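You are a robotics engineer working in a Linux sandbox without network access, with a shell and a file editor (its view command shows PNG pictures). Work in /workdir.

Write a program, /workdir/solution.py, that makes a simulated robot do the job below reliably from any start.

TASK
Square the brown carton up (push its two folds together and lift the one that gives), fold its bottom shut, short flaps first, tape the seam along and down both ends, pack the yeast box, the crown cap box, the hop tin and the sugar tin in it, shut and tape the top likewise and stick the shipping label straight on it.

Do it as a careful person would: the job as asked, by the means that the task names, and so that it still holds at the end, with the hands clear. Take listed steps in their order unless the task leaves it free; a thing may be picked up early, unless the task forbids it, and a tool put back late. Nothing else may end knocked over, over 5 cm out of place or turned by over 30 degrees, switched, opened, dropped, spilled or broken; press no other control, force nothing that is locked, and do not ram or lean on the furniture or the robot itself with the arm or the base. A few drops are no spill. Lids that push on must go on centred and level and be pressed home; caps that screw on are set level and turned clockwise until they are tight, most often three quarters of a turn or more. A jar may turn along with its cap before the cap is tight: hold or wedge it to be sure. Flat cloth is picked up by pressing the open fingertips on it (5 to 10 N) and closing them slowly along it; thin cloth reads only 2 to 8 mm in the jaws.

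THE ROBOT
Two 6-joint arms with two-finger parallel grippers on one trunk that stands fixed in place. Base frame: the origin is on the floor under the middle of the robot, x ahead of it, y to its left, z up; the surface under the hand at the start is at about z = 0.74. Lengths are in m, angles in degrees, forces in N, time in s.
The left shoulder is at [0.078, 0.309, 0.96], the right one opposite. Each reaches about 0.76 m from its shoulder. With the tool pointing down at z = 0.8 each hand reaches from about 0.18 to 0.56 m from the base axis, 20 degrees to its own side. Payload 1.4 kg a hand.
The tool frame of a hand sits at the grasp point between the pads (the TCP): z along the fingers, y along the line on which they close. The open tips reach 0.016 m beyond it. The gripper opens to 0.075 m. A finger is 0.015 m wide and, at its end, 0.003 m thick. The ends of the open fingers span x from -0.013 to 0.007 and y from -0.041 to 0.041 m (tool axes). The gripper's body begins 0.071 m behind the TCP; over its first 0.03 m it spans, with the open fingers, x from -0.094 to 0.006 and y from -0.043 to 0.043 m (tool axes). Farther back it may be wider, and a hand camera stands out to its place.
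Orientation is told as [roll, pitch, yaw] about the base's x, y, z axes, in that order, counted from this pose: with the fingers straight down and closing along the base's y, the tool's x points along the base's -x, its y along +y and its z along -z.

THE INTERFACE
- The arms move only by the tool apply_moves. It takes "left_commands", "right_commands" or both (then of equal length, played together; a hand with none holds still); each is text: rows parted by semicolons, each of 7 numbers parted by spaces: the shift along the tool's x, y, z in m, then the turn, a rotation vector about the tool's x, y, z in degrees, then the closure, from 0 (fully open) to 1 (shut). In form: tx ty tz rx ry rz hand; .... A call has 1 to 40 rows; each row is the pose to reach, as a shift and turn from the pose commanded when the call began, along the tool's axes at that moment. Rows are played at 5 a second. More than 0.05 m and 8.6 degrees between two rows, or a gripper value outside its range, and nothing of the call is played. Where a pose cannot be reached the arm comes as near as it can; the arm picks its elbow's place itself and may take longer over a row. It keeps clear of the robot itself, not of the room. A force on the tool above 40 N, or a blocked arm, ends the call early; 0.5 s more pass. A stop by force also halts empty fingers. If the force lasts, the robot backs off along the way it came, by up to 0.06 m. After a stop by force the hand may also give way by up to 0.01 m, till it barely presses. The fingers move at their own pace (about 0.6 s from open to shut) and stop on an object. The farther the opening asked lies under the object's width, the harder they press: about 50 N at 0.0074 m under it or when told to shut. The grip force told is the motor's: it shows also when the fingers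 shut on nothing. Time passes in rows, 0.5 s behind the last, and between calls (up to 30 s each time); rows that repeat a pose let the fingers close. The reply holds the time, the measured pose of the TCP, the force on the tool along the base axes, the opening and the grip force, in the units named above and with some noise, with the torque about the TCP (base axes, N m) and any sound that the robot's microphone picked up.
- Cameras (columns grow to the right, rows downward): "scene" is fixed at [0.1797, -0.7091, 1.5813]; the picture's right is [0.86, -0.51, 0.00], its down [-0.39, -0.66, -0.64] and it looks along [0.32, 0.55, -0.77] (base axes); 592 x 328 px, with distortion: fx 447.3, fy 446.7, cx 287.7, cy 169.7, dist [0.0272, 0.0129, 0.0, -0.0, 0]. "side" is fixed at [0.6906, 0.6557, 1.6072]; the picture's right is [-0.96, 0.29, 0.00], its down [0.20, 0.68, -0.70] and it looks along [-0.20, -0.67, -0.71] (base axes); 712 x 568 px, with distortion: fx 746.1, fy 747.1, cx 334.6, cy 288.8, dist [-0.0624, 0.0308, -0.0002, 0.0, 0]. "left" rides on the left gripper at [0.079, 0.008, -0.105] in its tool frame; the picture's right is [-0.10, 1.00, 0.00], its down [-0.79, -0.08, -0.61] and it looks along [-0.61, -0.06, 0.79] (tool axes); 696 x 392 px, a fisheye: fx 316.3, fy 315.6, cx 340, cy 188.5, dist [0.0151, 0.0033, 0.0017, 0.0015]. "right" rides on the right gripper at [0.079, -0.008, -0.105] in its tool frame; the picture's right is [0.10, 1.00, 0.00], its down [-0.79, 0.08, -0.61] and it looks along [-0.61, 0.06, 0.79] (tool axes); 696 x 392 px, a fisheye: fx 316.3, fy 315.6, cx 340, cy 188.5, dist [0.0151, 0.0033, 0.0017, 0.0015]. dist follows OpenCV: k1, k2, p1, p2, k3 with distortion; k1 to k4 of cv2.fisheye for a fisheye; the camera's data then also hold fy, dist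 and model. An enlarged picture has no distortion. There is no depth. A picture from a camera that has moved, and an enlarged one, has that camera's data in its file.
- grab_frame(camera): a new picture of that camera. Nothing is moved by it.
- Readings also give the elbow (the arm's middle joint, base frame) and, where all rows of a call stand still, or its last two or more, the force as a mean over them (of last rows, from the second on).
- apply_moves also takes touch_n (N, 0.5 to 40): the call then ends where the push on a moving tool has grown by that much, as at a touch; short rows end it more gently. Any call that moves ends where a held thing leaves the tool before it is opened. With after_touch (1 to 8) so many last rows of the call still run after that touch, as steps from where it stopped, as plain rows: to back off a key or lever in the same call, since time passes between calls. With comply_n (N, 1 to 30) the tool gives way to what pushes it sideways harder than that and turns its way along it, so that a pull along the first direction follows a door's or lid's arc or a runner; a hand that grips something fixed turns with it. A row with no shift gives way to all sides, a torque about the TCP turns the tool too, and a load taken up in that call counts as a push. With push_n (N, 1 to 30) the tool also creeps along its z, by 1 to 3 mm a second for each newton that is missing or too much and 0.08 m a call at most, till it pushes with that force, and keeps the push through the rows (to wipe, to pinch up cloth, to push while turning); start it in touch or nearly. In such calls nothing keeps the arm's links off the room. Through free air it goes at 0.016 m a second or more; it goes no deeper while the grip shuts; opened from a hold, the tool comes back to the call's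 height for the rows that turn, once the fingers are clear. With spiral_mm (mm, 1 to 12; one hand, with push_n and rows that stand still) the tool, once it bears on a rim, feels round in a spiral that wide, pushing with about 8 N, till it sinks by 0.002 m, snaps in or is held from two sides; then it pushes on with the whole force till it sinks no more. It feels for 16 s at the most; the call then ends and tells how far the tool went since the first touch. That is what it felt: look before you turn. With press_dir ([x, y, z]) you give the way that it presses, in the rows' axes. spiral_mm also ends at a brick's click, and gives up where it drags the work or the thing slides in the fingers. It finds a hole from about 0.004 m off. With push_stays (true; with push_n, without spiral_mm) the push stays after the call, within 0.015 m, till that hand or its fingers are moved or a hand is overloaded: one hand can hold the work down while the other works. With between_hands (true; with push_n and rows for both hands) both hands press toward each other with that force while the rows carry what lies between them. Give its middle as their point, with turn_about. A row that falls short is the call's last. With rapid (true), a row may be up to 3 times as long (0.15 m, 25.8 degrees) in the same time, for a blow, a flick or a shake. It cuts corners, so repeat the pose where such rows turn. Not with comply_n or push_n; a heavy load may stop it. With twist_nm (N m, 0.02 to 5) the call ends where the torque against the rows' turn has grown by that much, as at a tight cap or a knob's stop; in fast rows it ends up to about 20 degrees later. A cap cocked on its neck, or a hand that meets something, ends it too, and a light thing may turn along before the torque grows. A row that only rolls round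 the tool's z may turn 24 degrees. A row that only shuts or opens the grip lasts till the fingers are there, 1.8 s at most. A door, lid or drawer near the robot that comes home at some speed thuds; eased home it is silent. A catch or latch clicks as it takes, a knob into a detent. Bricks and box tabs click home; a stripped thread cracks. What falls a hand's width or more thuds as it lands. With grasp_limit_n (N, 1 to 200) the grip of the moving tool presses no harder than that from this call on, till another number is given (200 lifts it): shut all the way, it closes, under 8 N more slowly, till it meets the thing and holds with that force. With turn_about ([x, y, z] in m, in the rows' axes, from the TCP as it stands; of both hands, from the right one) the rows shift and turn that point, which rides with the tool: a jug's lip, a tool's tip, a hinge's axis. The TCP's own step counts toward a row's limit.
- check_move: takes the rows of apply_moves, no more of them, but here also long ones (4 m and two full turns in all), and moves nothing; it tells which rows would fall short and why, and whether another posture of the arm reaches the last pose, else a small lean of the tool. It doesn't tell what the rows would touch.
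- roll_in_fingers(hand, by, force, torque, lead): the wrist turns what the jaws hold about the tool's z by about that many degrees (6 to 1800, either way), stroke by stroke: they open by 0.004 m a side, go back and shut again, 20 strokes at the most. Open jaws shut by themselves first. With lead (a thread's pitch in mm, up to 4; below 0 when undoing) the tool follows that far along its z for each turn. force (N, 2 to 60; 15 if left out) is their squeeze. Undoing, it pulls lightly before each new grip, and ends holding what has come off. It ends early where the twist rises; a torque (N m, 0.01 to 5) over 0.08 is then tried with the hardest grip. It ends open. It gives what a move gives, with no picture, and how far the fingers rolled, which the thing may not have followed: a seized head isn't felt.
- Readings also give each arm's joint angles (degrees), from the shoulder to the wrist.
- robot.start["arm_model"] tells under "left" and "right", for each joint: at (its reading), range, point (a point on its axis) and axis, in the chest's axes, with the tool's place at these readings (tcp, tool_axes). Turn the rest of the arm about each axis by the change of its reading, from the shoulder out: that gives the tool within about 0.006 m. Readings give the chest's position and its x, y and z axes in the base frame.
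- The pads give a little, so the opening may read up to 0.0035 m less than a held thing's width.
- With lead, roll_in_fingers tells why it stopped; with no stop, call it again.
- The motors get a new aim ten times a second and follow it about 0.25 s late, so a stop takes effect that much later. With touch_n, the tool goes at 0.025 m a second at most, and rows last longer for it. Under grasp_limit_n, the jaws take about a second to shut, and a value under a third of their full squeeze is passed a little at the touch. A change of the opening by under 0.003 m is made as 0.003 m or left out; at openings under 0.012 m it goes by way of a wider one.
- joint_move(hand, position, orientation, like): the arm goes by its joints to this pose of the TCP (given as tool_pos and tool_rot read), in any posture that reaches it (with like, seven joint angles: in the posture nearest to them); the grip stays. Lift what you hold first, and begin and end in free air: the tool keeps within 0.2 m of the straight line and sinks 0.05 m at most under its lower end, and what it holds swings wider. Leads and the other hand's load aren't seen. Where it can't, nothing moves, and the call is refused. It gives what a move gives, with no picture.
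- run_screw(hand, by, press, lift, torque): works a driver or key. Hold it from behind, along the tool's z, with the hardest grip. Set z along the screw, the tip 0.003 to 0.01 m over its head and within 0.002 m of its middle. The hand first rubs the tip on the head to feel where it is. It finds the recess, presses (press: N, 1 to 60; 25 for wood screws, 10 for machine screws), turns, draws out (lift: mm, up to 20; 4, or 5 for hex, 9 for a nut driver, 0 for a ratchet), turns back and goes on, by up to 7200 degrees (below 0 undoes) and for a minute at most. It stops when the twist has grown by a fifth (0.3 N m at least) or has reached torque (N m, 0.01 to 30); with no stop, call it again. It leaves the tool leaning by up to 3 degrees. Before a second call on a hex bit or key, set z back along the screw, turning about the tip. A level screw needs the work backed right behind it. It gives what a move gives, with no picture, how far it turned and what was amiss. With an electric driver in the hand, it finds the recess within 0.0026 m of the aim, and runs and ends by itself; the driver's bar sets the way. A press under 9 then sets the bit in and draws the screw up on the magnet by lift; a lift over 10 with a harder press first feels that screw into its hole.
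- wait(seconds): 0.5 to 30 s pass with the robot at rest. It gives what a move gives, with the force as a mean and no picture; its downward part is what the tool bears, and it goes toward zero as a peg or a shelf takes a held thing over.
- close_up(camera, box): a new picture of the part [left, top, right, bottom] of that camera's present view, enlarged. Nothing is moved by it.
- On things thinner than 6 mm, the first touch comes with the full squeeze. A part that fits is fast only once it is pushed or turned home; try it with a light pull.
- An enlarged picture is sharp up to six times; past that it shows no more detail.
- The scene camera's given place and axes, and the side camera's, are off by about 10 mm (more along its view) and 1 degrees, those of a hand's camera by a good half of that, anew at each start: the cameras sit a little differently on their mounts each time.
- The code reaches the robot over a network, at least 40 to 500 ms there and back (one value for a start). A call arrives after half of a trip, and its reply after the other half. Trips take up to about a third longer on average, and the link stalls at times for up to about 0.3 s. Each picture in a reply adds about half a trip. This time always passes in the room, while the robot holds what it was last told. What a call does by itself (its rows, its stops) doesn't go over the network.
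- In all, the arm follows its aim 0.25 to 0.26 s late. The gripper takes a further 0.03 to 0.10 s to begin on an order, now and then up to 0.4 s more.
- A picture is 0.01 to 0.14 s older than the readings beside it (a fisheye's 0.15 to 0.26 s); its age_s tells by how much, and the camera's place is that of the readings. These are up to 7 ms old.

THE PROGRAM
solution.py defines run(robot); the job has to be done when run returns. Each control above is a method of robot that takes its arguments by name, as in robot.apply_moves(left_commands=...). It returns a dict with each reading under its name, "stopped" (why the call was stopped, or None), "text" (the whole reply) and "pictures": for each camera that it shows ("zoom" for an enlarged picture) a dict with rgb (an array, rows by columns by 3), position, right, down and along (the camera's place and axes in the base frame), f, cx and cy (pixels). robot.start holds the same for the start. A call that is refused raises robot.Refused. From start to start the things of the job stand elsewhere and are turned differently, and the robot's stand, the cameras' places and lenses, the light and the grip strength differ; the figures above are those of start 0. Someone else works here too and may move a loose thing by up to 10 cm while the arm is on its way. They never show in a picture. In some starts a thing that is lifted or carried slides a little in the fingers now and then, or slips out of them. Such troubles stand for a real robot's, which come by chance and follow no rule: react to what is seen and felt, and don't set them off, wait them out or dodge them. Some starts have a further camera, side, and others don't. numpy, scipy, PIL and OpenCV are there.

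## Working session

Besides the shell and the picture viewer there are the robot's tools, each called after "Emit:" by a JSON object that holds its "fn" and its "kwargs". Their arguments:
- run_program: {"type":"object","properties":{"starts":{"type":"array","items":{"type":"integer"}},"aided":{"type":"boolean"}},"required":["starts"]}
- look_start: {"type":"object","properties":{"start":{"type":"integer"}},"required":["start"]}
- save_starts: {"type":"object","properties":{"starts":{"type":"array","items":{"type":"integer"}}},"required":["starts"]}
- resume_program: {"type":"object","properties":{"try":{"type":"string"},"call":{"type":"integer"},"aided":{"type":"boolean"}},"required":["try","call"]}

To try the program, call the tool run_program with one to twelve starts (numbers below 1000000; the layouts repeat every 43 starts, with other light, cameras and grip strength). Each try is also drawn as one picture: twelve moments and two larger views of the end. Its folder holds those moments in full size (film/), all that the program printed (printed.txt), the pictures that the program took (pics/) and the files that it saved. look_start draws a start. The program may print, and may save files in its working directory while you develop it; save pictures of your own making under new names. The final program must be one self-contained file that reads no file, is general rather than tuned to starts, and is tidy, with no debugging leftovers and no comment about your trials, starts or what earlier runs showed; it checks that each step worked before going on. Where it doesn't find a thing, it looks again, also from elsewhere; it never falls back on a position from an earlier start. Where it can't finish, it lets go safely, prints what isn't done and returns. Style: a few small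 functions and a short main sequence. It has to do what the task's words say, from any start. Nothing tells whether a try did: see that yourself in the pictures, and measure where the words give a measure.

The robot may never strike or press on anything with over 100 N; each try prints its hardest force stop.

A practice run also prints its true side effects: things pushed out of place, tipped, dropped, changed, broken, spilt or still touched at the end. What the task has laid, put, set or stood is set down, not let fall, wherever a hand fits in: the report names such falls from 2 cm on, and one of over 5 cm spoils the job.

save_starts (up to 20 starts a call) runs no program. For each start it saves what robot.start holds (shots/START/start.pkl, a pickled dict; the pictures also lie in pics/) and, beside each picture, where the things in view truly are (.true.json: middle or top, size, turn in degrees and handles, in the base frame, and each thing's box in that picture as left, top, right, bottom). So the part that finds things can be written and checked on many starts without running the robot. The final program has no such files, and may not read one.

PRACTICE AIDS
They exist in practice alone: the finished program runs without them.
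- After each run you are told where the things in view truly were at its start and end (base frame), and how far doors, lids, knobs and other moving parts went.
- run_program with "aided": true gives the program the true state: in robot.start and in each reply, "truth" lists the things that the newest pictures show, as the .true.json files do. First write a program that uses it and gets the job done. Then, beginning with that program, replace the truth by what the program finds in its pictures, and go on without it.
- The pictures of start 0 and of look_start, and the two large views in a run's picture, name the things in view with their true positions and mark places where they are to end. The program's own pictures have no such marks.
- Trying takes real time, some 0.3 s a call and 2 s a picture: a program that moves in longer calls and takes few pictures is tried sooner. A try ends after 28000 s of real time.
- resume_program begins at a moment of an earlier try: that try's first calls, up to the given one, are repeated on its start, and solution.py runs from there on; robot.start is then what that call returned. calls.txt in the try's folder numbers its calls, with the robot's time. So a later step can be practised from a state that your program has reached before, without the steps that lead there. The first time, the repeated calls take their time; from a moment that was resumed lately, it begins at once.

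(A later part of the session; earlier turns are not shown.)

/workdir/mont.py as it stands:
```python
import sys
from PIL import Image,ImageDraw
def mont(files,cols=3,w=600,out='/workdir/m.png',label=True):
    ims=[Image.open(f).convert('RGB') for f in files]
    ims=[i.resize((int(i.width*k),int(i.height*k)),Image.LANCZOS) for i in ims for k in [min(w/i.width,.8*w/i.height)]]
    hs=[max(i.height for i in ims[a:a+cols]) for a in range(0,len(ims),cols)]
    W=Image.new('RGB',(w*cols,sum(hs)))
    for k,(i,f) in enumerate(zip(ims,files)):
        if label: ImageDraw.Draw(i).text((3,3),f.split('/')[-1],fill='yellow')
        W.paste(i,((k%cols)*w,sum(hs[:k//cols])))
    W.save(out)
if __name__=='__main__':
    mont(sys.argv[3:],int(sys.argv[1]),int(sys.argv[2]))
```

```bash
cd /workdir/dev; cat devtools.py lib.py; cat e26.py; cat mk.py; cat ../lg.sh ../last.sh
```

```text
import pickle,base64,zlib,time
from PIL import Image
np.set_printoptions(precision=3,suppress=True,linewidth=200)
_log=open('log.txt','a');B=None;_t0=time.time()
def log(*a):
    _log.write(('[%d %.0fs] '%(B.robot._n-1+getattr(B,'base',0) if B else 0,B.t if B else 0))+' '.join(str(x) for x in a)+'\n');_log.flush()
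def extra(r):
    return [l for l in r['text'].split('\n') if not re.match(r'(time_s|stops so far|left_|right_|chest|(left|right) joints allow|truth)',l)]
def truth(r): return {t['name']:t for t in r.get('truth',[])}
def show(r,tag=''):
    o=[]
    for n,t in truth(r).items():
        if 'now' in t and (abs(t['now'])>1 or 'wall' in n): o.append('%s %.1f'%(''.join(w[0] for w in n.split()[2:])+('' if 'wall' in n else ''),t['now']))
        elif n in SHOW: o.append('%s %s y%s t%s'%(n,t.get('centre',t.get('top')),t['yaw'],t.get('tilt')))
    log('  ',tag,'; '.join(sorted(o)))
_k=[0];SHOW=["brown carton"]
def snap(cam='side',box=None,tag=''):
    r=B.robot.close_up(camera=cam,box=[int(x) for x in box]) if box is not None else B.robot.grab_frame(camera=cam)
    p=r['pictures']['zoom' if box is not None else cam]
    _k[0]+=1;n='s%02d_%s%s'%(_k[0],cam,tag);Image.fromarray(p['rgb']).save(n+'.png');show(r,n)
    pickle.dump((p,r.get('truth'),B.L.q,B.R.q,B.L.pose,B.R.pose),open(n+'.pkl','wb'))
    return r
def zoom(cam,c,rad,tag=''):
    p=B.cams[cam];d=np.asarray(c)-p['position'];z=d@p['along']
    u=p['cx']+p['f']*(d@p['right'])/z;v=p['cy']+p['f']*(d@p['down'])/z;k=p['f']*rad/z
    H,W=p['shape'][:2]
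    return snap(cam,[max(0,u-k),max(0,v-k*H/W),min(W,u+k),min(H,v+k*H/W)],tag)
def checkpoint(name,**kw):
    B.took(B.robot.wait(seconds=.5));B.__dict__.update(kw)
    d={k:v for k,v in B.__dict__.items() if k not in('robot','last','L','R')};d.update(kw);d['base']=B.robot._n-1+getattr(B,'base',0)
    hs=[dict(h.__dict__,kin=h.kin.__dict__) for h in(B.L,B.R)]
    pickle.dump((d,hs),open('ck_%s.pkl'%name,'wb'));log('CHECKPOINT',name)
def begin(robot,state=None):
    global B
    if state is None:
        B=Body(robot);B.cams={k:dict({a:b for a,b in p.items() if a!='rgb'},shape=p['rgb'].shape) for k,p in robot.start['pictures'].items()}
    else:
        d,hs=pickle.loads(zlib.decompress(base64.b64decode(state)))
        B=Body.__new__(Body);B.__dict__.update(d);B.robot=robot
        for n,x in zip('LR',hs):
            h=Hand.__new__(Hand);h.__dict__.update(x);h.kin=Kin.__new__(Kin);h.kin.__dict__.update(x['kin']);setattr(B,n,h)
        old=[h.pose[:3,3] for h in(B.L,B.R)];B.took(robot.start if 'left_tool_pos' in robot.start and robot.start['time_s'] else robot.wait(seconds=.5));log('RESUMED',*[x for h,o in zip((B.L,B.R),old) for x in((h.pose[:3,3]-o)*1000,h.gap)])
    return B
CAM={'left':(np.array([.079,.008,-.105]),np.array([[-.10,1,0],[-.79,-.08,-.61],[-.61,-.06,.79]]).T),'right':(np.array([.079,-.008,-.105]),np.array([[.10,1,0],[-.79,.08,-.61],[-.61,.06,.79]]).T)}
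def proj(p,X):
    d=np.atleast_2d(X)-p['position'];x,y,z=d@p['right'],d@p['down'],d@p['along'];k=p.get('dist',[0]*5)
    if p.get('model')=='fisheye':
        r=np.hypot(x,y)+1e-12;t=np.arctan2(r,z);s=t*(1+k[0]*t**2+k[1]*t**4+k[2]*t**6+k[3]*t**8)/r
    else:
        r2=(x*x+y*y)/z**2;s=(1+k[0]*r2+k[1]*r2**2)/z
    return np.c_[p['cx']+p['f']*s*x,p['cy']+p.get('fy',p['f'])*s*y]
def hzoom(h,c,rad,tag=''):
    p=snap(h.name)['pictures'][h.name];u,v=proj(p,c)[0];k=p['f']*rad/np.linalg.norm(np.array(c)-p['position']);H,W=p['rgb'].shape[:2]
    return snap(h.name,[max(0,u-k),max(0,v-k*H/W),min(W,u+k),min(H,v+k*H/W)],'z'+tag)
def tip(p,M,o=(0,0,.016)): return T(np.array(p)-M@o,M)
def where(h,o=(0,0,.016)): return h.pose[:3,3]+h.pose[:3,:3]@o
def carton(cam='scene'):
    """true frame of the flat carton: origin under the middle of the front wall, x to the top flaps, y to fold A"""
    t=truth(snap(cam))['brown carton'];return T((*t['centre'][:2],.74),rot('z',t['yaw']+90))
def at(F,p): return F[:3,:3]@np.asarray(p,float)+F[:3,3]
def clear(Ms,grip,pts,gap):
    """raise each pose till the held thing's points are gap above the table"""
    return [shifted(M,(0,0,max(0,.74+gap-min(at(M@np.linalg.inv(grip),p)[2] for p in pts)))) for M in Ms]
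FLAT=[(x,y,0) for x in(-.1355,.1355) for y in(.12,-.29)]
def boxframe(cam='side'):
    """true frame of the upright box: origin on the table under its middle, y along the long walls"""
    t={}
    for c in(cam,'scene','left','right'):
        t.update(truth(snap(c) if c==cam else B.robot.grab_frame(camera=c)))
        if 'brown carton inside' in t: break
    i=t['brown carton inside'];F=T((*i['top'][:2],.74),rot('z',i['yaw']+90));log('box',F[:3,3],i['yaw']+90);return F
DRY=False
def boxlong(*guess):
    "true frame of the standing box, x along the long walls"
    if DRY and guess: return T((*guess[:2],.74),rot('z',guess[2]))
    t={}
    for c in('side','scene','left','right'):
        t.update(truth(B.robot.grab_frame(camera=c)))
        P=[[t[k]['centre'][:2] for k in('brown carton %s wall'%n,'brown carton %s top flap'%n) if k in t] for n in('left','right')]
        if all(P): break
    a,b=np.array(P[0][0]),np.array(P[1][0]);F=T((*(a+b)/2,.74),rot('z',np.degrees(np.arctan2(*(a-b)[::-1]))));log('box',F[:3,3],np.degrees(np.arctan2(*(a-b)[::-1])).round());return F
def gunpose(s,z,phi):
    c,n=np.cos(np.radians(phi)),np.sin(np.radians(phi))
    return T((s,0,z),np.array([(-c,0,-n),(-n,0,c),(0,1,0)]).T)
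COM=np.array((-.11,.04,0))
def carrying(h,G,grip,F=(0,0,0),W=4.):
    """command that brings the held gun to G while its roller pushes with F"""
    M=G@grip;q=h.joints(M);_,P,A=h.kin.chain(q)
    return h.kin.fk(q+(np.cross(A,at(G,COM)-P)@(0,0,W)+np.cross(A,G[:3,3]-P)@np.asarray(F,float))/KP)
def presser(F,sg,a,half,z,r=.062,lean=32):
    c,s=np.cos(np.radians(a)),np.sin(np.radians(a));n=np.array((0,sg*c,s))
    return F@tip(np.array((0,sg*(half-r*s),z+r*c))+.008*n,rot('x',-lean*sg)@rot('z',-90*sg)@R0,(-.003,0,.010)),F[:3,:3]@n
def spin(deg): return T((0,0,0),rot('z',deg))
def square(F,near):
    """the box frame, turned by half a turn if that brings its heading nearer"""
    return F if F[:3,0]@rot('z',near)[:,0]>0 else F@spin(180)
GRIPB=T((-.188,.029,-.004),rot('y',-15)@rot('z',180)@R0)
def leaning(lx,ly,yaw=0):
    "the hand stands off its tips by lx degrees along x and ly along y; the jaws close along y turned by yaw"
    return frame(-unit((np.tan(np.radians(lx)),np.tan(np.radians(ly)),1)),rot('z',yaw)@(0,1,0))
def ease(h,Ms): return min(margin(ik(h.side,M)) for M in Ms)
def turn_box(F,F1,z,lift=.02):
    "F: x along the seam"
    opts=[]
    for h in(B.L,B.R):
      for G in(F1,F1@spin(180)):
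        for sg in(1,-1):
          for yaw in(0,180):
            for lean in range(-40,41,10):
                P=tip((.02*np.sign(lean),sg*.085,z),leaning(lean,0,yaw));Fs=[shifted(between(F,G,t),(0,0,lift)) for t in np.linspace(0,1,5)]
                opts.append((ease(h,[f@P for f in Fs]+[shifted(f@P,(0,0,.02)) for f in(Fs[0],Fs[-1])]),h,P,Fs,G,(h.name,sg,yaw,lean)))
    m,h,P,Fs,G,tag=max(opts,key=lambda o:o[0]);log('turn',m,tag)
    B.go({h:[(shifted(F@P,(0,0,.045)),.4),F@P]});B.go({h:(None,1)},hold=2)
    B.go({h:[f@P for f in Fs]+[G@P]},v=.1,w=30,hold=1)
    B.go({h:[(None,.4),(None,.4),shifted(h.cmd,(0,0,.04))]})
def side_grip(sg,pitch,a=68):
    "the hand on side sg (+1 left) points inward by a, its camera toward the box"
    M=frame((0,-sg*np.sin(np.radians(a)),-np.cos(np.radians(a))),(-sg,0,0))
    return rot('y',-pitch)@(M if M[1,0]*sg<0 else M@rot('z',180))
def quarter(P0,P1,corners,push=8):
    "both hands squeeze the long walls at P0 and carry that point to P1"
    def ways(Ps,off=0,f=0):
        return {h:[loaded(h,P@tip((0,h.side*(.089+off),0),side_grip(h.side,65),(0,0,.016)),P[:3,:3]@(0,-h.side*f,0)) for P in Ps] for h in(B.L,B.R)}
    B.go({h:[(w[0],.3)] for h,w in ways([shifted(P0,(0,0,.06))],.05).items()})
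    B.go(ways([P0],.03),hold=1);snap('side')
    B.go(ways([P0]),v=.06);B.go(ways([P0],0,push),v=.06,hold=1);snap('side')
    Ps=clear([between(P0,P1,t) for t in np.linspace(0,1,10)],np.eye(4),corners,.015)
    B.go(ways(Ps[:6],0,push),v=.1,w=25);snap('side')
    B.go(ways(Ps[6:],0,push),v=.1,w=25);B.go(ways([shifted(P1,(0,0,-.002))],0,push),v=.05,hold=1);snap('side')
    B.go(ways([P1]),v=.06);B.go(ways([P1],.03),v=.1);B.go(ways([shifted(P1,(0,0,.06))],.06));snap('side')
def tilted(th): return rot('y',-th)@rot('z',180)@R0
def body_x(th): return -(.092*np.cos(np.radians(th))-.105*np.sin(np.radians(th))-.094*np.cos(np.radians(th))-.09*np.sin(np.radians(th)))/2
def find(n):
    for c in('side','scene','left'):
        t=truth(B.robot.grab_frame(camera=c))
        if n in t: return t[n]
def pack(h,n,F,slot,th,off,push=0):
    t=find(n);sz=t['size'];log(n,t['centre'],t['yaw'],sz);w=min(sz[:2]);G=T((off,0,sz[2]-.006),tilted(th))
    yaws=range(0,360,15) if 'tin' in n else np.array((0,180))+t['yaw']+90*(sz[1]>sz[0])
    I=max([T((*t['centre'][:2],.74),rot('z',a)) for a in yaws],key=lambda I:ease(h,[I@G,shifted(I@G,(0,0,.06))]))
    loose=1-(w+.012)/.075
    B.go({h:[(shifted(I@G,(0,0,.07)),0)]});B.go({h:I@G},v=.1,hold=1);B.go({h:(None,1)},hold=5,grasp_limit_n=20)
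    z=sz[2]-.006;E=lambda x,y,dz,th=th:F@T((x,y,z+dz),tilted(th));x,y=slot[0]+off,slot[1]
    way=[E(body_x(-15),0,.225,-15),E(body_x(-15),0,.16,-15),E(body_x(th),0,.08),E(x,y,.055)]
    up=shifted(I@G,(0,0,.06));mid=T((.36,.3,.99),F[:3,:3]@tilted(-15)@rot('x',0))@np.eye(4);mid[:3,:3]=rot('y',-15)@mid[:3,:3]
    B.go({h:[up,mid,way[0]]},hold=1)
    B.go({h:way[1:]},v=.12,hold=1)
    B.go({h:[E(x,y,.011),E(x+push,y,.011),E(x+push,y,.007)]},v=.06,hold=2);zoom('side',at(F,(0,0,.12)),.2)
    B.go({h:(None,loose)},hold=2);B.go({h:[E(x+push-.005,y,.05)]+way[-2::-1]},v=.15);B.go({h:mid});snap('side')
def park(h,n,xy,th):
    t=find(n);sz=t['size'];G=T((0,0,sz[2]-.012),tilted(th));yaws=range(0,360,15)
    I,P=[max([T((*c[:2],.74),rot('z',a)) for a in yaws],key=lambda I:ease(h,[I@G,shifted(I@G,(0,0,.04))])) for c in(t['centre'],xy)]
    B.go({h:[(I@shifted(G,(.03,0,.06)),0)]});B.go({h:I@G},v=.1,hold=1);B.go({h:(None,1)},hold=5,grasp_limit_n=20);snap('side')
    B.go({h:[shifted(I@G,(0,0,.04)),shifted(P@G,(0,0,.06)),shifted(P@G,(0,0,.004))]},hold=2)
    B.go({h:[(None,0),(None,0),P@shifted(G,(.03,0,.07))]})
def hinge(F,deg,half,z,along=0):
    "frame on a flap's hinge: y the way it folds (deg from the box's x), z up"
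    return F@spin(deg-90)@T((along,-half,z),np.eye(3))
def on_flap(Hg,M,a,r=.066,o=(0,0,.012)):
    return tip(at(Hg,(0,r*np.sin(np.radians(a)),r*np.cos(np.radians(a)))),M,o)
def flap_angle(h,Hg,o=(0,0,.012)):
    p=at(np.linalg.inv(Hg),where(h,o));return np.degrees(np.arctan2(p[1],p[2])),np.hypot(*p[1:])
def led(h,G): return h.kin.fk(h.joints(G)+h.joints(h.cmd)-h.q)
def fold(jobs,a0,step=20,r=.066,cam='side'):
    "jobs: hand, hinge, tool axes, last angle"
    B.go({h:[(shifted(on_flap(Hg,M,a0,r),(0,0,.06)),1),on_flap(Hg,M,a0,r)] for h,Hg,M,e in jobs})
    for i in range(16):
        A={h:flap_angle(h,Hg)[0] for h,Hg,M,e in jobs};todo=[j for j in jobs if A[j[0]]<j[3]-4 and np.linalg.norm(j[0].force)<16]
        log('   a,r',*['%.0f %.0f'%tuple(np.multiply(flap_angle(h,Hg),(1,1000))) for h,Hg,M,e in jobs]);show(B.robot.grab_frame(camera=cam))
        if not todo: break
        a=min(A[j[0]] for j in todo)+step
        B.go({h:led(h,on_flap(Hg,M,min(max(a,A[h]),e),r)) for h,Hg,M,e in todo},v=.1,hold=1)
    snap(cam)
def unfold(jobs,a1=30,r=.066):
    B.go({h:[on_flap(Hg,M,a,r) for a in np.linspace(flap_angle(h,Hg)[0],a1,4)]+[shifted(on_flap(Hg,M,a1,r),(0,0,.05))] for h,Hg,M,e in jobs},v=.15)
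def rest(*hs): B.go({h:T((.33,h.side*.27,.98),rot('y',-20)@R0) for h in hs})
def run(robot):
    B=begin(robot,STATE);L,R=B.L,B.R;SHOW[:]=[];H=.1055
    F=square(boxlong(.392,.037,89),90)
    jobs=[(h,hinge(F,-90*h.side,-.085,H-.002),F[:3,:3]@leaning(36*h.side,0,180*(h is L)),35) for h in(L,R)]
    B.go({h:shifted(on_flap(Hg,M,-20),(0,h.side*.1,.06)) for h,Hg,M,e in jobs})
    fold(jobs,-20);unfold(jobs,-15);rest(L,R);snap('side')
    checkpoint('a');SHOW[:]=['yeast box','crown cap box','hop tin','sugar tin']
    park(L,'hop tin',(.54,.42),-45)
    for n,slot,th,off,push in(('yeast box',(.045,.034),5,-.022,0),('crown cap box',(.043,-.034),5,-.02,0),('hop tin',(-.035,.034),-15,0,.022),('sugar tin',(-.033,-.034),-15,0,.022)):
        F=square(boxlong(.392,.037,89),90);pack(L,n,F,slot,th,off,push)
    checkpoint('b');SHOW[:]=[]
    F=square(boxlong(.392,.037,89),90)
    jobs=[(h,hinge(F,90+90*h.side,.127,.0995),F[:3,:3]@leaning(32*h.side,0,180*(h is L)),e) for h,e in((L,110),(R,148))]
    fold(jobs,-20);unfold(jobs);rest(L,R);snap('side');boxlong(.392,.037,89)
    checkpoint('c')
import sys,base64,zlib
src=''.join(open('/workdir/dev/'+f).read()+'\n' for f in ('kin.py','motion.py','devtools.py','lib.py'))
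st='None'
if len(sys.argv)>2: st=repr(base64.b64encode(zlib.compress(open(sys.argv[2],'rb').read())).decode())
src+='STATE=%s\n'%st+open(sys.argv[1]).read()
compile(src,'s','exec');open('/workdir/solution.py','w').write(src)
#!/bin/bash
# newest run's log without joint angles
d=$(ls -dt /workdir/runs/*/ | head -1); sed 's/ q \[[^]]*\]//g; s/brown carton //; s/  */ /g; s/\[ /[/g' $d/log.txt | cut -c1-${1:-260}
#!/bin/bash
# usage: last.sh cols width [glob] : montage of the newest run's snaps
d=$(ls -dt /workdir/runs/*/ | head -1); rm -f /workdir/m.png
python3 /workdir/mont.py ${1:-3} ${2:-500} $(ls $d${3:-s[0-9]*}.png); echo $d
```

Emit:
{"fn": "resume_program", "kwargs": {"try": "046_start12", "call": 237, "aided": true}}

```text
start 12: the program ran to its end; ended at 702 s after 123 calls; force stops 0; side effects: none; picture: runs/050_start12/film.png
truly, at the start (base frame, m): brown carton middle [0.48, 0.075, 0.742], turned -90.0 degrees; yeast box middle [0.378, 0.305, 0.755], turned -171.0 degrees; brown carton inside top [0.435, 0.075, 0.828], turned -90.0 degrees; crown cap box middle [0.385, 0.469, 0.76], turned -155.0 degrees; hop tin middle [0.682, 0.282, 0.76], turned -85.0 degrees; sugar tin middle [0.568, 0.294, 0.759], turned 86.0 degrees; shipping label middle [0.665, -0.28, 0.815], turned -90.0 degrees; brown carton back bottom flap middle [0.386, -0.095, 0.752], turned to 0.0 degrees (shut 90.0, open 0.0); brown carton right bottom flap middle [0.39, -0.13, 0.745], turned to -0.0 degrees (shut 90.0, open 0.0); brown carton front bottom flap middle [0.386, 0.075, 0.742], turned to 0.0 degrees (shut 90.0, open 0.0); brown carton left bottom flap middle [0.39, 0.11, 0.749], turned to 0.0 degrees (shut 90.0, open 0.0); brown carton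 back wall middle [0.48, -0.095, 0.752], turned to 178.0 degrees (shut 90.0, open 0.0); brown carton left wall middle [0.48, 0.11, 0.749], turned to 2.0 degrees (shut 90.0, open 0.0); brown carton right wall middle [0.48, -0.13, 0.745], turned to 2.0 degrees (shut 90.0, open 0.0); brown carton back top flap middle [0.574, -0.095, 0.752], turned to 0.0 degrees (shut 90.0, open 0.0); brown carton left top flap middle [0.57, 0.11, 0.749], turned to 0.0 degrees (shut 90.0, open 0.0)
truly, at the end (base frame, m): brown carton middle [0.478, -0.001, 0.792], turned -96.0 degrees; yeast box middle [0.361, 0.062, 0.762], turned 86.0 degrees; crown cap box middle [0.427, 0.05, 0.767], turned 81.0 degrees; hop tin middle [0.353, -0.009, 0.765], turned -166.0 degrees; sugar tin middle [0.419, -0.016, 0.765], turned -8.0 degrees; shipping label middle [0.665, -0.28, 0.815], turned -90.0 degrees; red tape gun middle [0.291, -0.371, 0.769], turned 62.0 degrees; brown carton left top flap middle [0.4, 0.084, 0.851], turned to 74.6 degrees (shut 90.0, open 0.0); brown carton right wall middle [0.379, -0.117, 0.792], turned to 87.7 degrees (shut 90.0, open 0.0); brown carton left wall middle [0.403, 0.126, 0.792], turned to 87.7 degrees (shut 90.0, open 0.0); brown carton right top flap middle [0.382, -0.073, 0.837], turned to 92.2 degrees (shut 90.0, open 0.0); brown carton back top flap middle [0.294, 0.011, 0.885], turned to -13.3 degrees (shut 90.0, open 0.0); brown carton left bottom flap middle [0.4, 0.083, 0.745], turned to 89.7 degrees (shut 90.0, open 0.0); brown carton right bottom flap middle [0.382, -0.073, 0.745], turned to 89.7 degrees (shut 90.0, open 0.0); brown carton back wall middle [0.304, 0.01, 0.792], turned to 92.3 degrees (shut 90.0, open 0.0); brown carton front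 top flap middle [0.489, -0.002, 0.885], turned to -15.6 degrees (shut 90.0, open 0.0)
truly, parts that move: brown carton back bottom flap turns from 90 (shut) to 0 (open) degrees: 0 at the start, 0 to 90.1 on the way, 90 at the end; brown carton right bottom flap turns from 90 (shut) to 0 (open) degrees: -0 at the start, -0 to 89.8 on the way, 89.7 at the end; brown carton front bottom flap turns from 90 (shut) to 0 (open) degrees: 0 at the start, 0 to 90.1 on the way, 90 at the end; brown carton left bottom flap turns from 90 (shut) to 0 (open) degrees: 0 at the start, 0 to 89.8 on the way, 89.7 at the end; brown carton back wall turns from 90 (shut) to 0 (open) degrees: 178 at the start, 92.3 to 178 on the way, 92.3 at the end; brown carton left wall turns from 90 (shut) to 0 (open) degrees: 2 at the start, 2 to 87.7 on the way, 87.7 at the end; brown carton right wall turns from 90 (shut) to 0 (open) degrees: 2 at the start, 2 to 87.7 on the way, 87.7 at the end; brown carton back top flap turns from 90 (shut) to 0 (open) degrees: 0 at the start, -31.4 to 3.8 on the way, -13.3 at the end
```

```bash
cd /workdir; ./lg.sh 200 | grep -v play | tail -60; ./last.sh 4 400 's*_side*'; ls runs/050_start12 | head -50
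```

```text
[254 530s] a,r 32 65 33 69
[255 530s] bbf 90.0; btf -31.3; bw 92.3; fbf 90.0; ftf -32.8; lw 87.7; rbf 89.8; rtf 1.2; rw 87.7
[256 530s] s01_side bbf 90.0; btf -31.4; bw 92.3; fbf 90.0; ftf -32.8; lw 87.7; rbf 89.8; rtf 1.2; rw 87.7
[259 536s] s02_side btf -13.5; bw 92.3; ftf -15.9; lbf 89.8; lw 87.7; rbf 89.8; rtf 1.2; rw 87.7
[260 538s] CHECKPOINT a
[265 546s] s03_side btf -13.5; crown cap box [0.385, 0.469, 0.76] y-155.0 t0; ftf -15.9; hop tin [0.682, 0.282, 0.76] y-85.0 t0; lbf 89.8; lw 87.7; rbf 89.8; rtf 1.2; rw 87.7; sugar tin [0.568, 0.294,
[268 551s] box [0.392 0.036 0.74 ] 86.0
[269 551s] yeast box [0.378, 0.305, 0.755] -171.0 [0.085, 0.05, 0.03]
[276 569s] s04_side bbf 90.0; btf -13.5; bw 92.3; crown cap box [0.385, 0.469, 0.76] y-155.0 t0; fbf 90.0; ftf -15.8; hop tin [0.536, 0.419, 0.76] y-55.0 t0; lbf 89.7; lw 87.7; rbf 89.8; rw 87.7; suga
[280 577s] s05_side btf -13.4; bw 92.3; crown cap box [0.385, 0.469, 0.76] y-155.0 t0; ftf -15.8; hop tin [0.536, 0.419, 0.76] y-55.0 t0; lbf 89.7; lw 87.7; rbf 89.8; rtf 1.2; rw 87.7; sugar tin [0.56
[281 577s] box [0.384 0.036 0.74 ] 86.0
[282 577s] crown cap box [0.385, 0.469, 0.76] -155.0 [0.08, 0.052, 0.04]
[289 598s] s06_side bbf 90.0; btf -13.4; bw 92.3; crown cap box [0.423, 0.071, 0.775] y86.0 t3; fbf 90.0; ftf -17.3; hop tin [0.536, 0.419, 0.76] y-55.0 t0; lbf 89.7; lw 87.7; rbf 89.8; rw 87.7; sugar
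[293 605s] s07_side btf -13.4; bw 92.3; crown cap box [0.425, 0.068, 0.767] y82.0 t4; ftf -15.9; hop tin [0.536, 0.419, 0.76] y-55.0 t0; lbf 89.7; lw 87.7; rbf 89.8; rtf 1.1; rw 87.7; sugar tin [0.568
[294 605s] box [0.391 0.036 0.74 ] 87.0
[295 605s] hop tin [0.536, 0.419, 0.76] -55.0 [0.054, 0.054, 0.04]
[302 626s] s08_side bbf 90.0; btf -13.4; bw 92.3; crown cap box [0.422, 0.068, 0.767] y81.0 t4; fbf 90.0; ftf -15.8; hop tin [0.354, 0.019, 0.767] y-164.0 t1; lbf 89.7; lw 87.7; rbf 89.7; rtf 1.1; rw 
[306 633s] s09_side btf -13.3; bw 92.3; crown cap box [0.416, 0.068, 0.767] y80.0 t4; ftf -15.8; hop tin [0.349, 0.02, 0.766] y-165.0 t5; lbf 89.7; lw 87.7; rbf 89.7; rtf 1.1; rw 87.7; sugar tin [0.56
[307 633s] box [0.38 0.037 0.74 ] 85.0
[308 633s] sugar tin [0.568, 0.294, 0.759] 86.0 [0.05, 0.05, 0.038]
[315 653s] s10_side bbf 90.0; btf -13.3; bw 92.3; crown cap box [0.416, 0.081, 0.767] y82.0 t0; fbf 90.0; ftf -15.7; hop tin [0.349, 0.02, 0.766] y-165.0 t5; lbf 89.7; lw 87.7; rbf 89.7; rtf 1.1; rw 8
[319 661s] s11_side btf -13.3; bw 92.3; crown cap box [0.418, 0.081, 0.767] y82.0 t0; ftf -15.7; hop tin [0.344, 0.02, 0.766] y-166.0 t5; lbf 89.7; lw 87.7; rbf 89.7; rtf 1.1; rw 87.7; sugar tin [0.41
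[320 663s] CHECKPOINT b
[321 663s] box [0.383 0.036 0.74 ] 85.0
[322 666s] a,r -20 68 -19 67
[323 666s] bbf 90.0; btf -13.3; bw 92.3; ftf -15.7; lbf 89.7; lw 87.7; rbf 89.7; rtf 1.1; rw 87.7
[324 668s] a,r -2 62 -2 66
[325 668s] btf -13.3; bw 92.3; fbf 90.0; ftf -15.7; lbf 89.7; ltf 2.8; lw 87.7; rbf 89.7; rtf 1.4; rw 87.7
[326 670s] a,r 8 64 11 64
[327 670s] bbf 90.0; btf -13.3; bw 92.3; ftf -15.7; lbf 89.7; ltf 11.6; lw 87.7; rbf 89.7; rtf 11.1; rw 87.7
[328 672s] a,r 23 67 17 57
[329 672s] btf -13.3; bw 92.3; fbf 90.0; ftf -15.7; lbf 89.7; ltf 25.9; lw 87.7; rbf 89.7; rtf 15.7; rw 87.7
[330 673s] a,r 36 65 33 57
[331 673s] btf -13.3; bw 92.3; fbf 90.0; ftf -15.7; lbf 89.7; ltf 39.5; lw 87.7; rbf 89.7; rtf 31.1; rw 87.7
[332 675s] a,r 52 67 53 67
[333 675s] btf -13.3; bw 92.3; fbf 90.0; ftf -15.7; lbf 89.7; ltf 58.1; lw 87.7; rbf 89.7; rtf 48.1; rw 87.7
[334 677s] a,r 71 73 67 71
[335 677s] btf -13.3; bw 92.3; fbf 90.0; ftf -15.7; lbf 89.7; ltf 77.2; lw 87.7; rbf 89.7; rtf 69.4; rw 87.7
[336 678s] a,r 86 73 82 83
[337 678s] btf -13.3; bw 92.3; fbf 90.0; ftf -15.7; lbf 89.7; ltf 90.9; lw 87.7; rbf 89.7; rtf 92.9; rw 87.7
[338 680s] a,r 99 75 92 88
[339 680s] bbf 90.0; bw 92.3; fbf 90.0; ftf -15.7; lbf 89.7; ltf 103.0; lw 87.7; rbf 89.7; rtf 106.8; rw 87.7
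[340 682s] a,r 107 72 108 74
[341 682s] bbf 90.0; bw 92.3; fbf 90.0; ftf -15.7; lbf 89.7; ltf 110.2; lw 87.7; rbf 89.7; rtf 129.7; rw 87.7
[342 684s] a,r 107 72 124 70
[343 684s] bbf 90.0; bw 92.3; fbf 90.0; ftf -15.7; lbf 89.7; ltf 110.2; lw 87.7; rbf 89.7; rtf 149.3; rw 87.7
[344 685s] a,r 107 72 130 65
[345 685s] bbf 90.0; btf -13.3; bw 92.3; fbf 90.0; lbf 89.7; ltf 113.2; lw 87.7; rbf 89.7; rtf 147.8; rw 87.7
[346 687s] a,r 107 72 132 66
[347 687s] bbf 90.0; btf -13.3; bw 92.3; fbf 90.0; lbf 89.7; ltf 113.3; lw 87.7; rbf 89.7; rtf 147.7; rw 87.7
[348 688s] a,r 107 72 133 66
[349 688s] bbf 90.0; btf -13.3; bw 92.3; fbf 90.0; lbf 89.7; ltf 113.5; lw 87.7; rbf 89.7; rtf 147.7; rw 87.7
[350 690s] a,r 105 75 164 67
[351 690s] bbf 90.0; btf -13.3; bw 92.3; fbf 90.0; lbf 89.7; ltf 126.2; lw 87.7; rbf 89.7; rtf 152.7; rw 87.7
[352 691s] a,r 104 72 164 67
[353 691s] bbf 90.0; btf -13.3; bw 92.3; fbf 90.0; lbf 89.7; ltf 126.2; lw 87.7; rbf 89.7; rtf 152.7; rw 87.7
[355 692s] s12_side bbf 90.0; btf -13.3; bw 92.3; fbf 90.0; lbf 89.7; ltf 126.2; lw 87.7; rbf 89.7; rtf 152.7; rw 87.7
[358 699s] s13_side btf -13.3; bw 92.3; ftf -15.6; lbf 89.7; ltf 74.6; lw 87.7; rbf 89.7; rtf 92.2; rw 87.7
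[359 699s] box [0.391 0.004 0.74 ] 84.0
[360 701s] CHECKPOINT c
/workdir/runs/050_start12/
calls.txt
ck_a.pkl
ck_b.pkl
ck_c.pkl
film
film.png
log.txt
pics
printed.txt
s01_side.pkl
s01_side.png
s02_side.pkl
s02_side.png
s03_side.pkl
s03_side.png
s04_side.pkl
s04_side.png
s05_side.pkl
s05_side.png
s06_side.pkl
s06_side.png
s07_side.pkl
s07_side.png
s08_side.pkl
s08_side.png
s09_side.pkl
s09_side.png
s10_side.pkl
s10_side.png
s11_side.pkl
s11_side.png
s12_side.pkl
s12_side.png
s13_side.pkl
s13_side.png
solution.py
```

View /workdir/m.png

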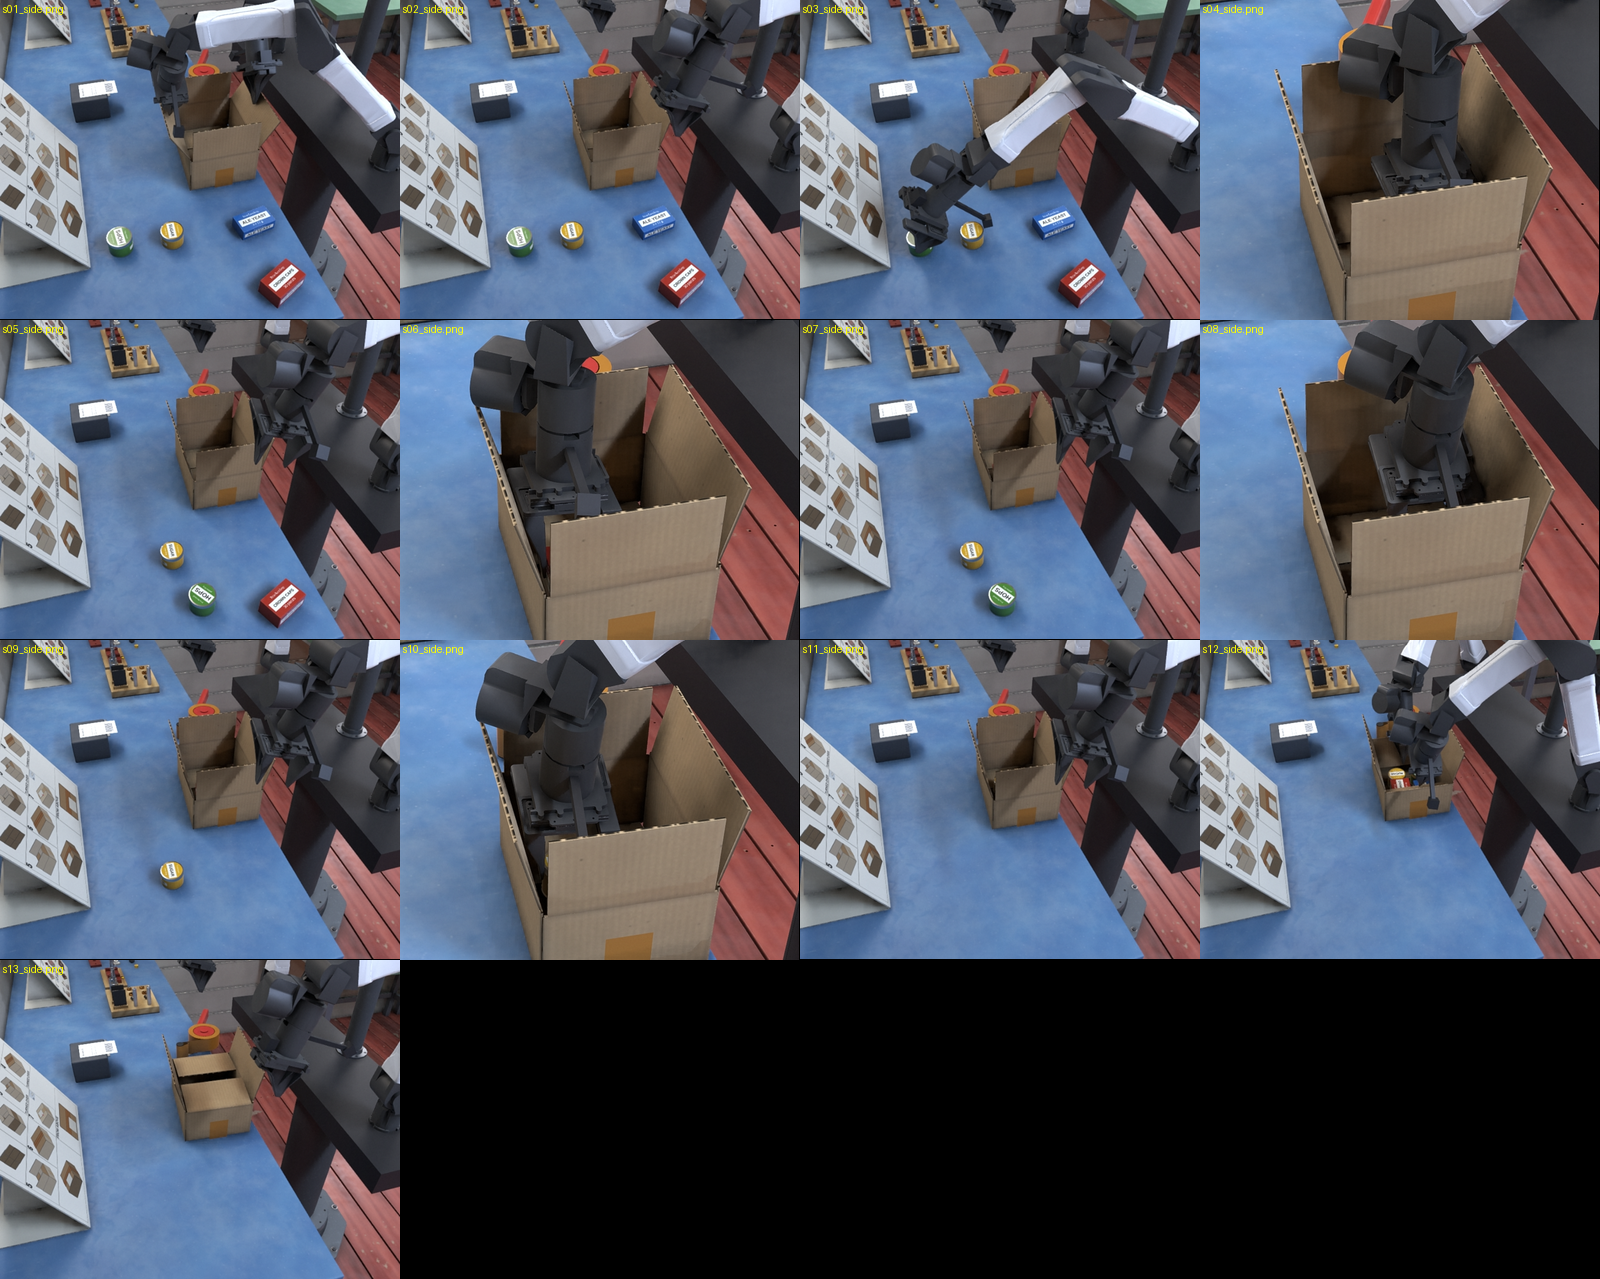

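```bash
cd /workdir/dev; for i in 14 15 16 17 18; do echo "## e$i"; cat e$i.py; done; python3 - <<'E'
import pickle
p,t,*_=pickle.load(open('/workdir/runs/050_start12/s13_side.pkl','rb'))
for x in t: print({k:v for k,v in x.items() if k not in('box','handles')})
E
```

```text
## e14
def gun(p,phi,psi=0):
    c,s=np.cos(np.radians(phi)),np.sin(np.radians(phi))
    return T(p,rot('z',psi)@np.array([(0,-c,-s),(0,-s,c),(-1,0,0)]).T)
GRIP=T((-.19,.029,-.006),rot('y',-35)@R0)
def run(robot):
    B=begin(robot,STATE);L,R=B.L,B.R;SHOW[:]=['red tape gun']
    G0=T((.499,-.398,.769),rot('z',5))@T((.141,-.046,0),np.eye(3));H=G0@GRIP
    B.go({L:[shifted(L.cmd,(0,.1,.06)),T((.3,.35,1.0),R0)],R:[shifted(R.cmd,(0,-.1,.06)),(T((.56,-.40,.87),rot('y',-37)@R0),0)]},hold=1)
    hzoom(R,at(G0,(-.06,.03,0)),.16)
    B.go({R:[(shifted(H,(0,0,.1)),.2),(shifted(H,(0,0,.03)),.2)]})
    B.go({R:H},v=.08,hold=1);snap('right')
    B.go({R:(None,1)},hold=3)
    B.go({R:shifted(H,(0,0,.12))},v=.08,hold=3);snap('right');snap('side')
    checkpoint('a')
    B.go({R:[gun((.55,-.3,.88),50,70)@GRIP,gun((.56,-.25,.9),65,90)@GRIP]},hold=2);snap('right');zoom('side',(.52,-.25,.97),.17);zoom('scene',(.52,-.25,.97),.2)
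    checkpoint('b')
## e15
GRIP=T((-.19,.029,-.006),rot('y',-35)@R0)
def run(robot):
    B=begin(robot,STATE);L,R=B.L,B.R;SHOW[:]=['red tape gun','brown carton'];HS=((L,-1),(R,1))
    G=T((.405,-.274,.769),rot('z',58))
    B.go({R:[carrying(R,shifted(G,(0,0,z)),GRIP) for z in(.1,.03)]},hold=2);log((G@GRIP)[:3,3],apart(R.pose,shifted(G,(0,0,.03))@GRIP));snap('right')
    B.go({R:[carrying(R,G,GRIP),G@GRIP]},v=.05,hold=1)
    B.go({R:[(None,.3),(None,.3),shifted(G@GRIP,(0,0,.1)),T((.3,-.25,1.04),rot('y',-25)@R0)]});snap('right')
    turn_box(boxframe()@spin(90),T((.43,.03,.74),rot('z',165)),.255)
    F=square(boxframe()@spin(90),165)
    checkpoint('a')
    def P(h,sg,a,f=0,r=.066):
        c,s=np.cos(np.radians(a)),np.sin(np.radians(a));n=np.array((0,sg*c,s));k=np.clip(a/90,0,1)
        M=F@tip(np.array((.06-(h is R)*.07*np.clip((a-45)/45,0,1),sg*(.087-r*s),.187+r*c))+.006*n,leaning(35,-25*(1-k),180) if h is L else leaning(15,40,180),(0,0,.012))
        return loaded(h,M,-f*F[:3,:3]@n) if f else M
    log([[round(ease(h,[P(h,sg,a)])) for a in(-20,0,45,90)] for h,sg in HS])
    B.go({h:[(P(h,sg,-25,r=.11),1),P(h,sg,-18)] for h,sg in HS})
    for A in((0,10,20),(30,45,60),(75,90)):
        B.go({h:[P(h,sg,a,np.clip(a/4,0,7)) for a in A] for h,sg in HS},v=.06,hold=2);t=truth(snap('side'))
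    M=F@tip((.07,0,.189),leaning(35,0,180))
    B.go({L:[(loaded(L,M,(0,0,-9)),.55),loaded(L,M,(0,0,-16))]},v=.03,hold=2);snap('side')
    B.go({R:[P(R,1,70),P(R,1,45),P(R,1,10,r=.1)]});snap('side');snap('left')
    checkpoint('b')
## e16
def run(robot):
    B=begin(robot,STATE);L,R=B.L,B.R;SHOW[:]=['red tape gun','brown carton'];H=.189
    B.go({L:[shifted(L.pose,(0,.0,.01)),shifted(L.pose,(-.01,.03,.09))]},v=.08)
    G=T((.292,-.369,.769),rot('z',60))@T((.141,-.046,0),np.eye(3))
    B.go({R:[T((.3,-.3,1.02),R.cmd[:3,:3]),(shifted(G@GRIPB,(0,0,.08)),.2),shifted(G@GRIPB,(0,0,.03))]});B.go({R:G@GRIPB},v=.06,hold=1);snap('right')
    B.go({R:(None,1)},hold=3)
    B.go({R:[carrying(R,shifted(G,(0,0,z)),GRIPB) for z in(.01,.1)]},v=.08,hold=1);snap('right')
    F=square(boxframe()@spin(90),165)
    def press(z,f): return loaded(L,F@tip((.075,0,H+z),leaning(35,0,180)),(0,0,-f))
    B.go({L:[(press(.08,0),.05),press(.05,0)]},hold=1);snap('left')
    B.go({L:[(press(.04,4),.05),(press(.028,12),.25),(press(.014,14),.38),(press(0,17),.45)]},v=.05,hold=2);snap('left')
    def gun(s,z,phi,fs=0,fz=0): return carrying(R,F@gunpose(s,z,phi),GRIPB,F[:3,:3]@(fs,0,fz))
    B.go({R:[carrying(R,T((.45,-.22,.92),between(G,F@gunpose(0,0,85),.5)[:3,:3]),GRIPB),shifted(gun(-.17,H-.03,85),(0,-.1,.02)),gun(-.16,H-.05,85)]},hold=2)
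    log('roller',(np.linalg.inv(F)@R.pose@np.linalg.inv(GRIPB))[:3,3]);snap('right');zoom('side',at(F,(-.1,0,H)),.15)
    checkpoint('a',F=F)
    for way in([(-.1365,H-.05,85,0,0),(-.1365,H-.05,85,5,0)],[(-.1365,H-.01,82,5,2)],[(-.133,H+.009,80,4,-2),(-.124,H+.0125,78,2,-5),(-.08,H+.0125,75,2,-5)],[(-.03,H+.0125,72,2,-5)]):
        B.go({R:[gun(*a) for a in way]},v=.04,hold=2)
        log('roller',(np.linalg.inv(F)@R.pose@np.linalg.inv(GRIPB))[:3,3]);snap('right');zoom('side',at(F,(-.1,0,H)),.15)
    checkpoint('b')
## e17
def run(robot):
    B=begin(robot,STATE);L,R=B.L,B.R;SHOW[:]=['red tape gun'];H=.189;F=T((.425,.021,.74),rot('z',169))
    def gun(s,z,phi,fs=0,fz=0): return carrying(R,F@gunpose(s,z,phi),GRIPB,F[:3,:3]@(fs,0,fz))
    def step(way,c,v=.04):
        B.go({R:[gun(*a) for a in way]},v=v,hold=2);G=np.linalg.inv(F)@R.pose@np.linalg.inv(GRIPB)
        t=truth(zoom('side',at(F,c),.09)).get('red tape gun')
        log('roller',G[:3,3],'phi %.0f'%np.degrees(np.arctan2(-G[2,0],-G[0,0])),'true',t and at(np.linalg.inv(F),t['centre'])+G[:3,:3]@(.141,-.046,0))
    c=(-.11,0,H-.01)
    step([(-.1365,H-.05,85,0,0),(-.1365,H-.05,85,10,0)],c)
    step([(-.1365,H-.02,85,9,2)],c)
    step([(-.1365,H-.005,82,7,3),(-.136,H+.015,80,0,4)],c)
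    step([(-.125,H+.02,78,1,2),(-.105,H+.02,78,2,0)],c)
    step([(-.105,H+.0125,78,1,-8)],c)
    step([(-.05,H+.0125,80,3,-8)],(-.08,0,H))
    checkpoint('a',F=F)
    P=tip((-.03,-.06,H),leaning(15,-40,90))
    B.go({L:[L.pose,shifted(L.pose,(-.015,.01,.015))]},v=.05);snap('side')
    B.go({L:[(F@shifted(P,(.08,-.03,.025)),1),F@shifted(P,(0,0,.015)),F@P,loaded(L,F@P,(0,0,-10))]},v=.1,hold=1);snap('side')
    checkpoint('b')
    c=(.1,0,H-.01)
    step([(.05,H+.0125,55,3,-8),(.11,H+.0125,42,3,-8)],(.05,0,H))
    step([(.125,H+.0125,40,3,-2),(.145,H+.01,38,3,0),(.145,H-.015,38,1,-2)],c)
    step([(.1365,H-.015,38,-7,-1),(.1365,H-.05,38,-7,-3)],c)
    checkpoint('c')
    step([(.1365,H-.05,55,-6,-1)],c)
    step([(.1365,H-.05,70,-6,-1)],c)
    step([(.16,H-.05,70,0,0),(.17,H+.03,70,0,0)],c);snap('side');zoom('scene',at(F,(0,0,H)),.2)
    checkpoint('d')
## e18
def run(robot):
    B=begin(robot,STATE);L,R=B.L,B.R;SHOW[:]=['red tape gun','brown carton'];H=.189;F=T((.425,.021,.74),rot('z',169))
    def gun(s,z,phi,fs=0,fz=0): return carrying(R,F@gunpose(s,z,phi),GRIPB,F[:3,:3]@(fs,0,fz))
    def step(way,c=None,v=.04):
        B.go({R:[gun(*a) for a in way]},v=v,hold=2);G=np.linalg.inv(F)@R.pose@np.linalg.inv(GRIPB)
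        t=truth(zoom('side',at(F,c),.09) if c else robot.grab_frame(camera='side')).get('red tape gun')
        log('roller',G[:3,3],'phi %.0f'%np.degrees(np.arctan2(-G[2,0],-G[0,0])),'true',t and at(np.linalg.inv(F),t['centre'])+G[:3,:3]@(.141,-.046,0))
    P=tip((.02,-.062,H),leaning(10,-42,90),(.003,0,.016))
    B.go({L:[L.pose,shifted(L.pose,(-.015,.01,.015))]},v=.05)
    B.go({L:[(F@shifted(P,(.03,-.03,.025)),0),F@shifted(P,(0,0,.015)),F@P,loaded(L,F@P,(0,0,-9))]},v=.1,hold=1);snap('side')
    step([(.05,H+.0125,55,1,-8),(.105,H+.0125,42,1,-8)],v=.06)
    B.go({L:loaded(L,F@P,(0,0,-18))})
    c=(.1,0,H-.01)
    step([(.11,H+.0125,40,0,0),(.145,H+.012,38),(.145,H-.015,38)],v=.08)
    step([(.1365,H-.015,38,-10,0)],v=.06)
    step([(.1365,H-.07,38,-10,-1)],c)
    step([(.1365,H-.07,60,-6,-1)],c)
    step([(.15,H-.07,50,0,0),(.18,H+.03,55,0,0)],v=.1)
    B.go({L:[L.pose,shifted(L.pose,(0,.02,.04))]});snap('side')
    checkpoint('a')
    G=T((.292,-.369,.769),rot('z',60))@T((.141,-.046,0),np.eye(3))
    B.go({R:[carrying(R,g,GRIPB) for g in(F@T((0,.16,0),np.eye(3))@gunpose(.1,H+.03,55),T((.42,-.22,.95),between(G,F@gunpose(0,0,55),.5)[:3,:3]),shifted(G,(0,0,.1)),shifted(G,(0,0,.02)))]},hold=1)
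    B.go({R:[carrying(R,G,GRIPB),G@GRIPB]},v=.05,hold=1)
    B.go({R:[(None,.3),(None,.3),shifted(G@GRIPB,(0,0,.1)),T((.3,-.25,.95),rot('y',-25)@R0)]})
    F=square(boxframe()@spin(90),165)
    B.go({L:[(F@tip((.14,-.03,H+.04),leaning(30,-10,180)),0)]},hold=1);snap('left')
    checkpoint('b',F=F)
{'name': 'brown carton', 'centre': [0.478, -0.001, 0.792], 'size': [0.24, 0.101, 0.004], 'yaw': -96.0, 'tilt': 90, 'foot_top_z': [0.742, 0.843]}
{'name': 'yeast box', 'centre': [0.361, 0.062, 0.762], 'size': [0.085, 0.05, 0.03], 'yaw': 86.0, 'tilt': 0, 'foot_top_z': [0.747, 0.777]}
{'name': 'crown cap box', 'centre': [0.427, 0.05, 0.767], 'size': [0.08, 0.052, 0.04], 'yaw': 81.0, 'tilt': 0, 'foot_top_z': [0.747, 0.787]}
{'name': 'hop tin', 'centre': [0.353, -0.009, 0.765], 'size': [0.054, 0.054, 0.04], 'yaw': -166.0, 'tilt': 4, 'foot_top_z': [0.743, 0.788]}
{'name': 'sugar tin', 'centre': [0.419, -0.016, 0.765], 'size': [0.05, 0.05, 0.038], 'yaw': -8.0, 'tilt': 5, 'foot_top_z': [0.743, 0.786]}
{'name': 'shipping label', 'centre': [0.665, -0.28, 0.815], 'size': [0.076, 0.114, 0.0], 'yaw': -90.0, 'tilt': 0, 'foot_top_z': [0.814, 0.816]}
{'name': 'red tape gun', 'centre': [0.291, -0.371, 0.769], 'size': [0.307, 0.125, 0.058], 'yaw': 62.0, 'tilt': 0, 'foot_top_z': [0.74, 0.798]}
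{'name': 'brown carton left top flap', 'centre': [0.4, 0.084, 0.851], 'moves': 'turns', 'axis': [1.0, -0.06, 0.0], 'pivot': [0.403, 0.126, 0.839], 'now': 74.6, 'shut_open': [90.0, 0.0]}
{'name': 'brown carton right wall', 'centre': [0.379, -0.117, 0.792], 'moves': 'turns', 'axis': [0.0, 0.0, -1.0], 'pivot': [0.464, -0.12, 0.792], 'now': 87.7, 'shut_open': [90.0, 0.0]}
{'name': 'brown carton left wall', 'centre': [0.403, 0.126, 0.792], 'moves': 'turns', 'axis': [0.0, 0.0, -1.0], 'pivot': [0.318, 0.129, 0.792], 'now': 87.7, 'shut_open': [90.0, 0.0]}
{'name': 'brown carton right top flap', 'centre': [0.382, -0.073, 0.837], 'moves': 'turns', 'axis': [-1.0, 0.06, 0.0], 'pivot': [0.379, -0.117, 0.839], 'now': 92.2, 'shut_open': [90.0, 0.0]}
{'name': 'brown carton back top flap', 'centre': [0.294, 0.011, 0.885], 'moves': 'turns', 'axis': [0.1, 1.0, 0.0], 'pivot': [0.304, 0.01, 0.843], 'now': -13.3, 'shut_open': [90.0, 0.0]}
{'name': 'brown carton left bottom flap', 'centre': [0.4, 0.083, 0.745], 'moves': 'turns', 'axis': [-1.0, 0.06, 0.0], 'pivot': [0.403, 0.126, 0.746], 'now': 89.7, 'shut_open': [90.0, 0.0]}
{'name': 'brown carton right bottom flap', 'centre': [0.382, -0.073, 0.745], 'moves': 'turns', 'axis': [1.0, -0.06, 0.0], 'pivot': [0.379, -0.117, 0.746], 'now': 89.7, 'shut_open': [90.0, 0.0]}
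{'name': 'brown carton back wall', 'centre': [0.304, 0.01, 0.792], 'moves': 'turns', 'axis': [0.0, 0.0, -1.0], 'pivot': [0.294, -0.109, 0.792], 'now': 92.3, 'shut_open': [90.0, 0.0]}
{'name': 'brown carton front top flap', 'centre': [0.489, -0.002, 0.885], 'moves': 'turns', 'axis': [-0.1, -1.0, 0.0], 'pivot': [0.478, -0.001, 0.843], 'now': -15.6, 'shut_open': [90.0, 0.0]}
```

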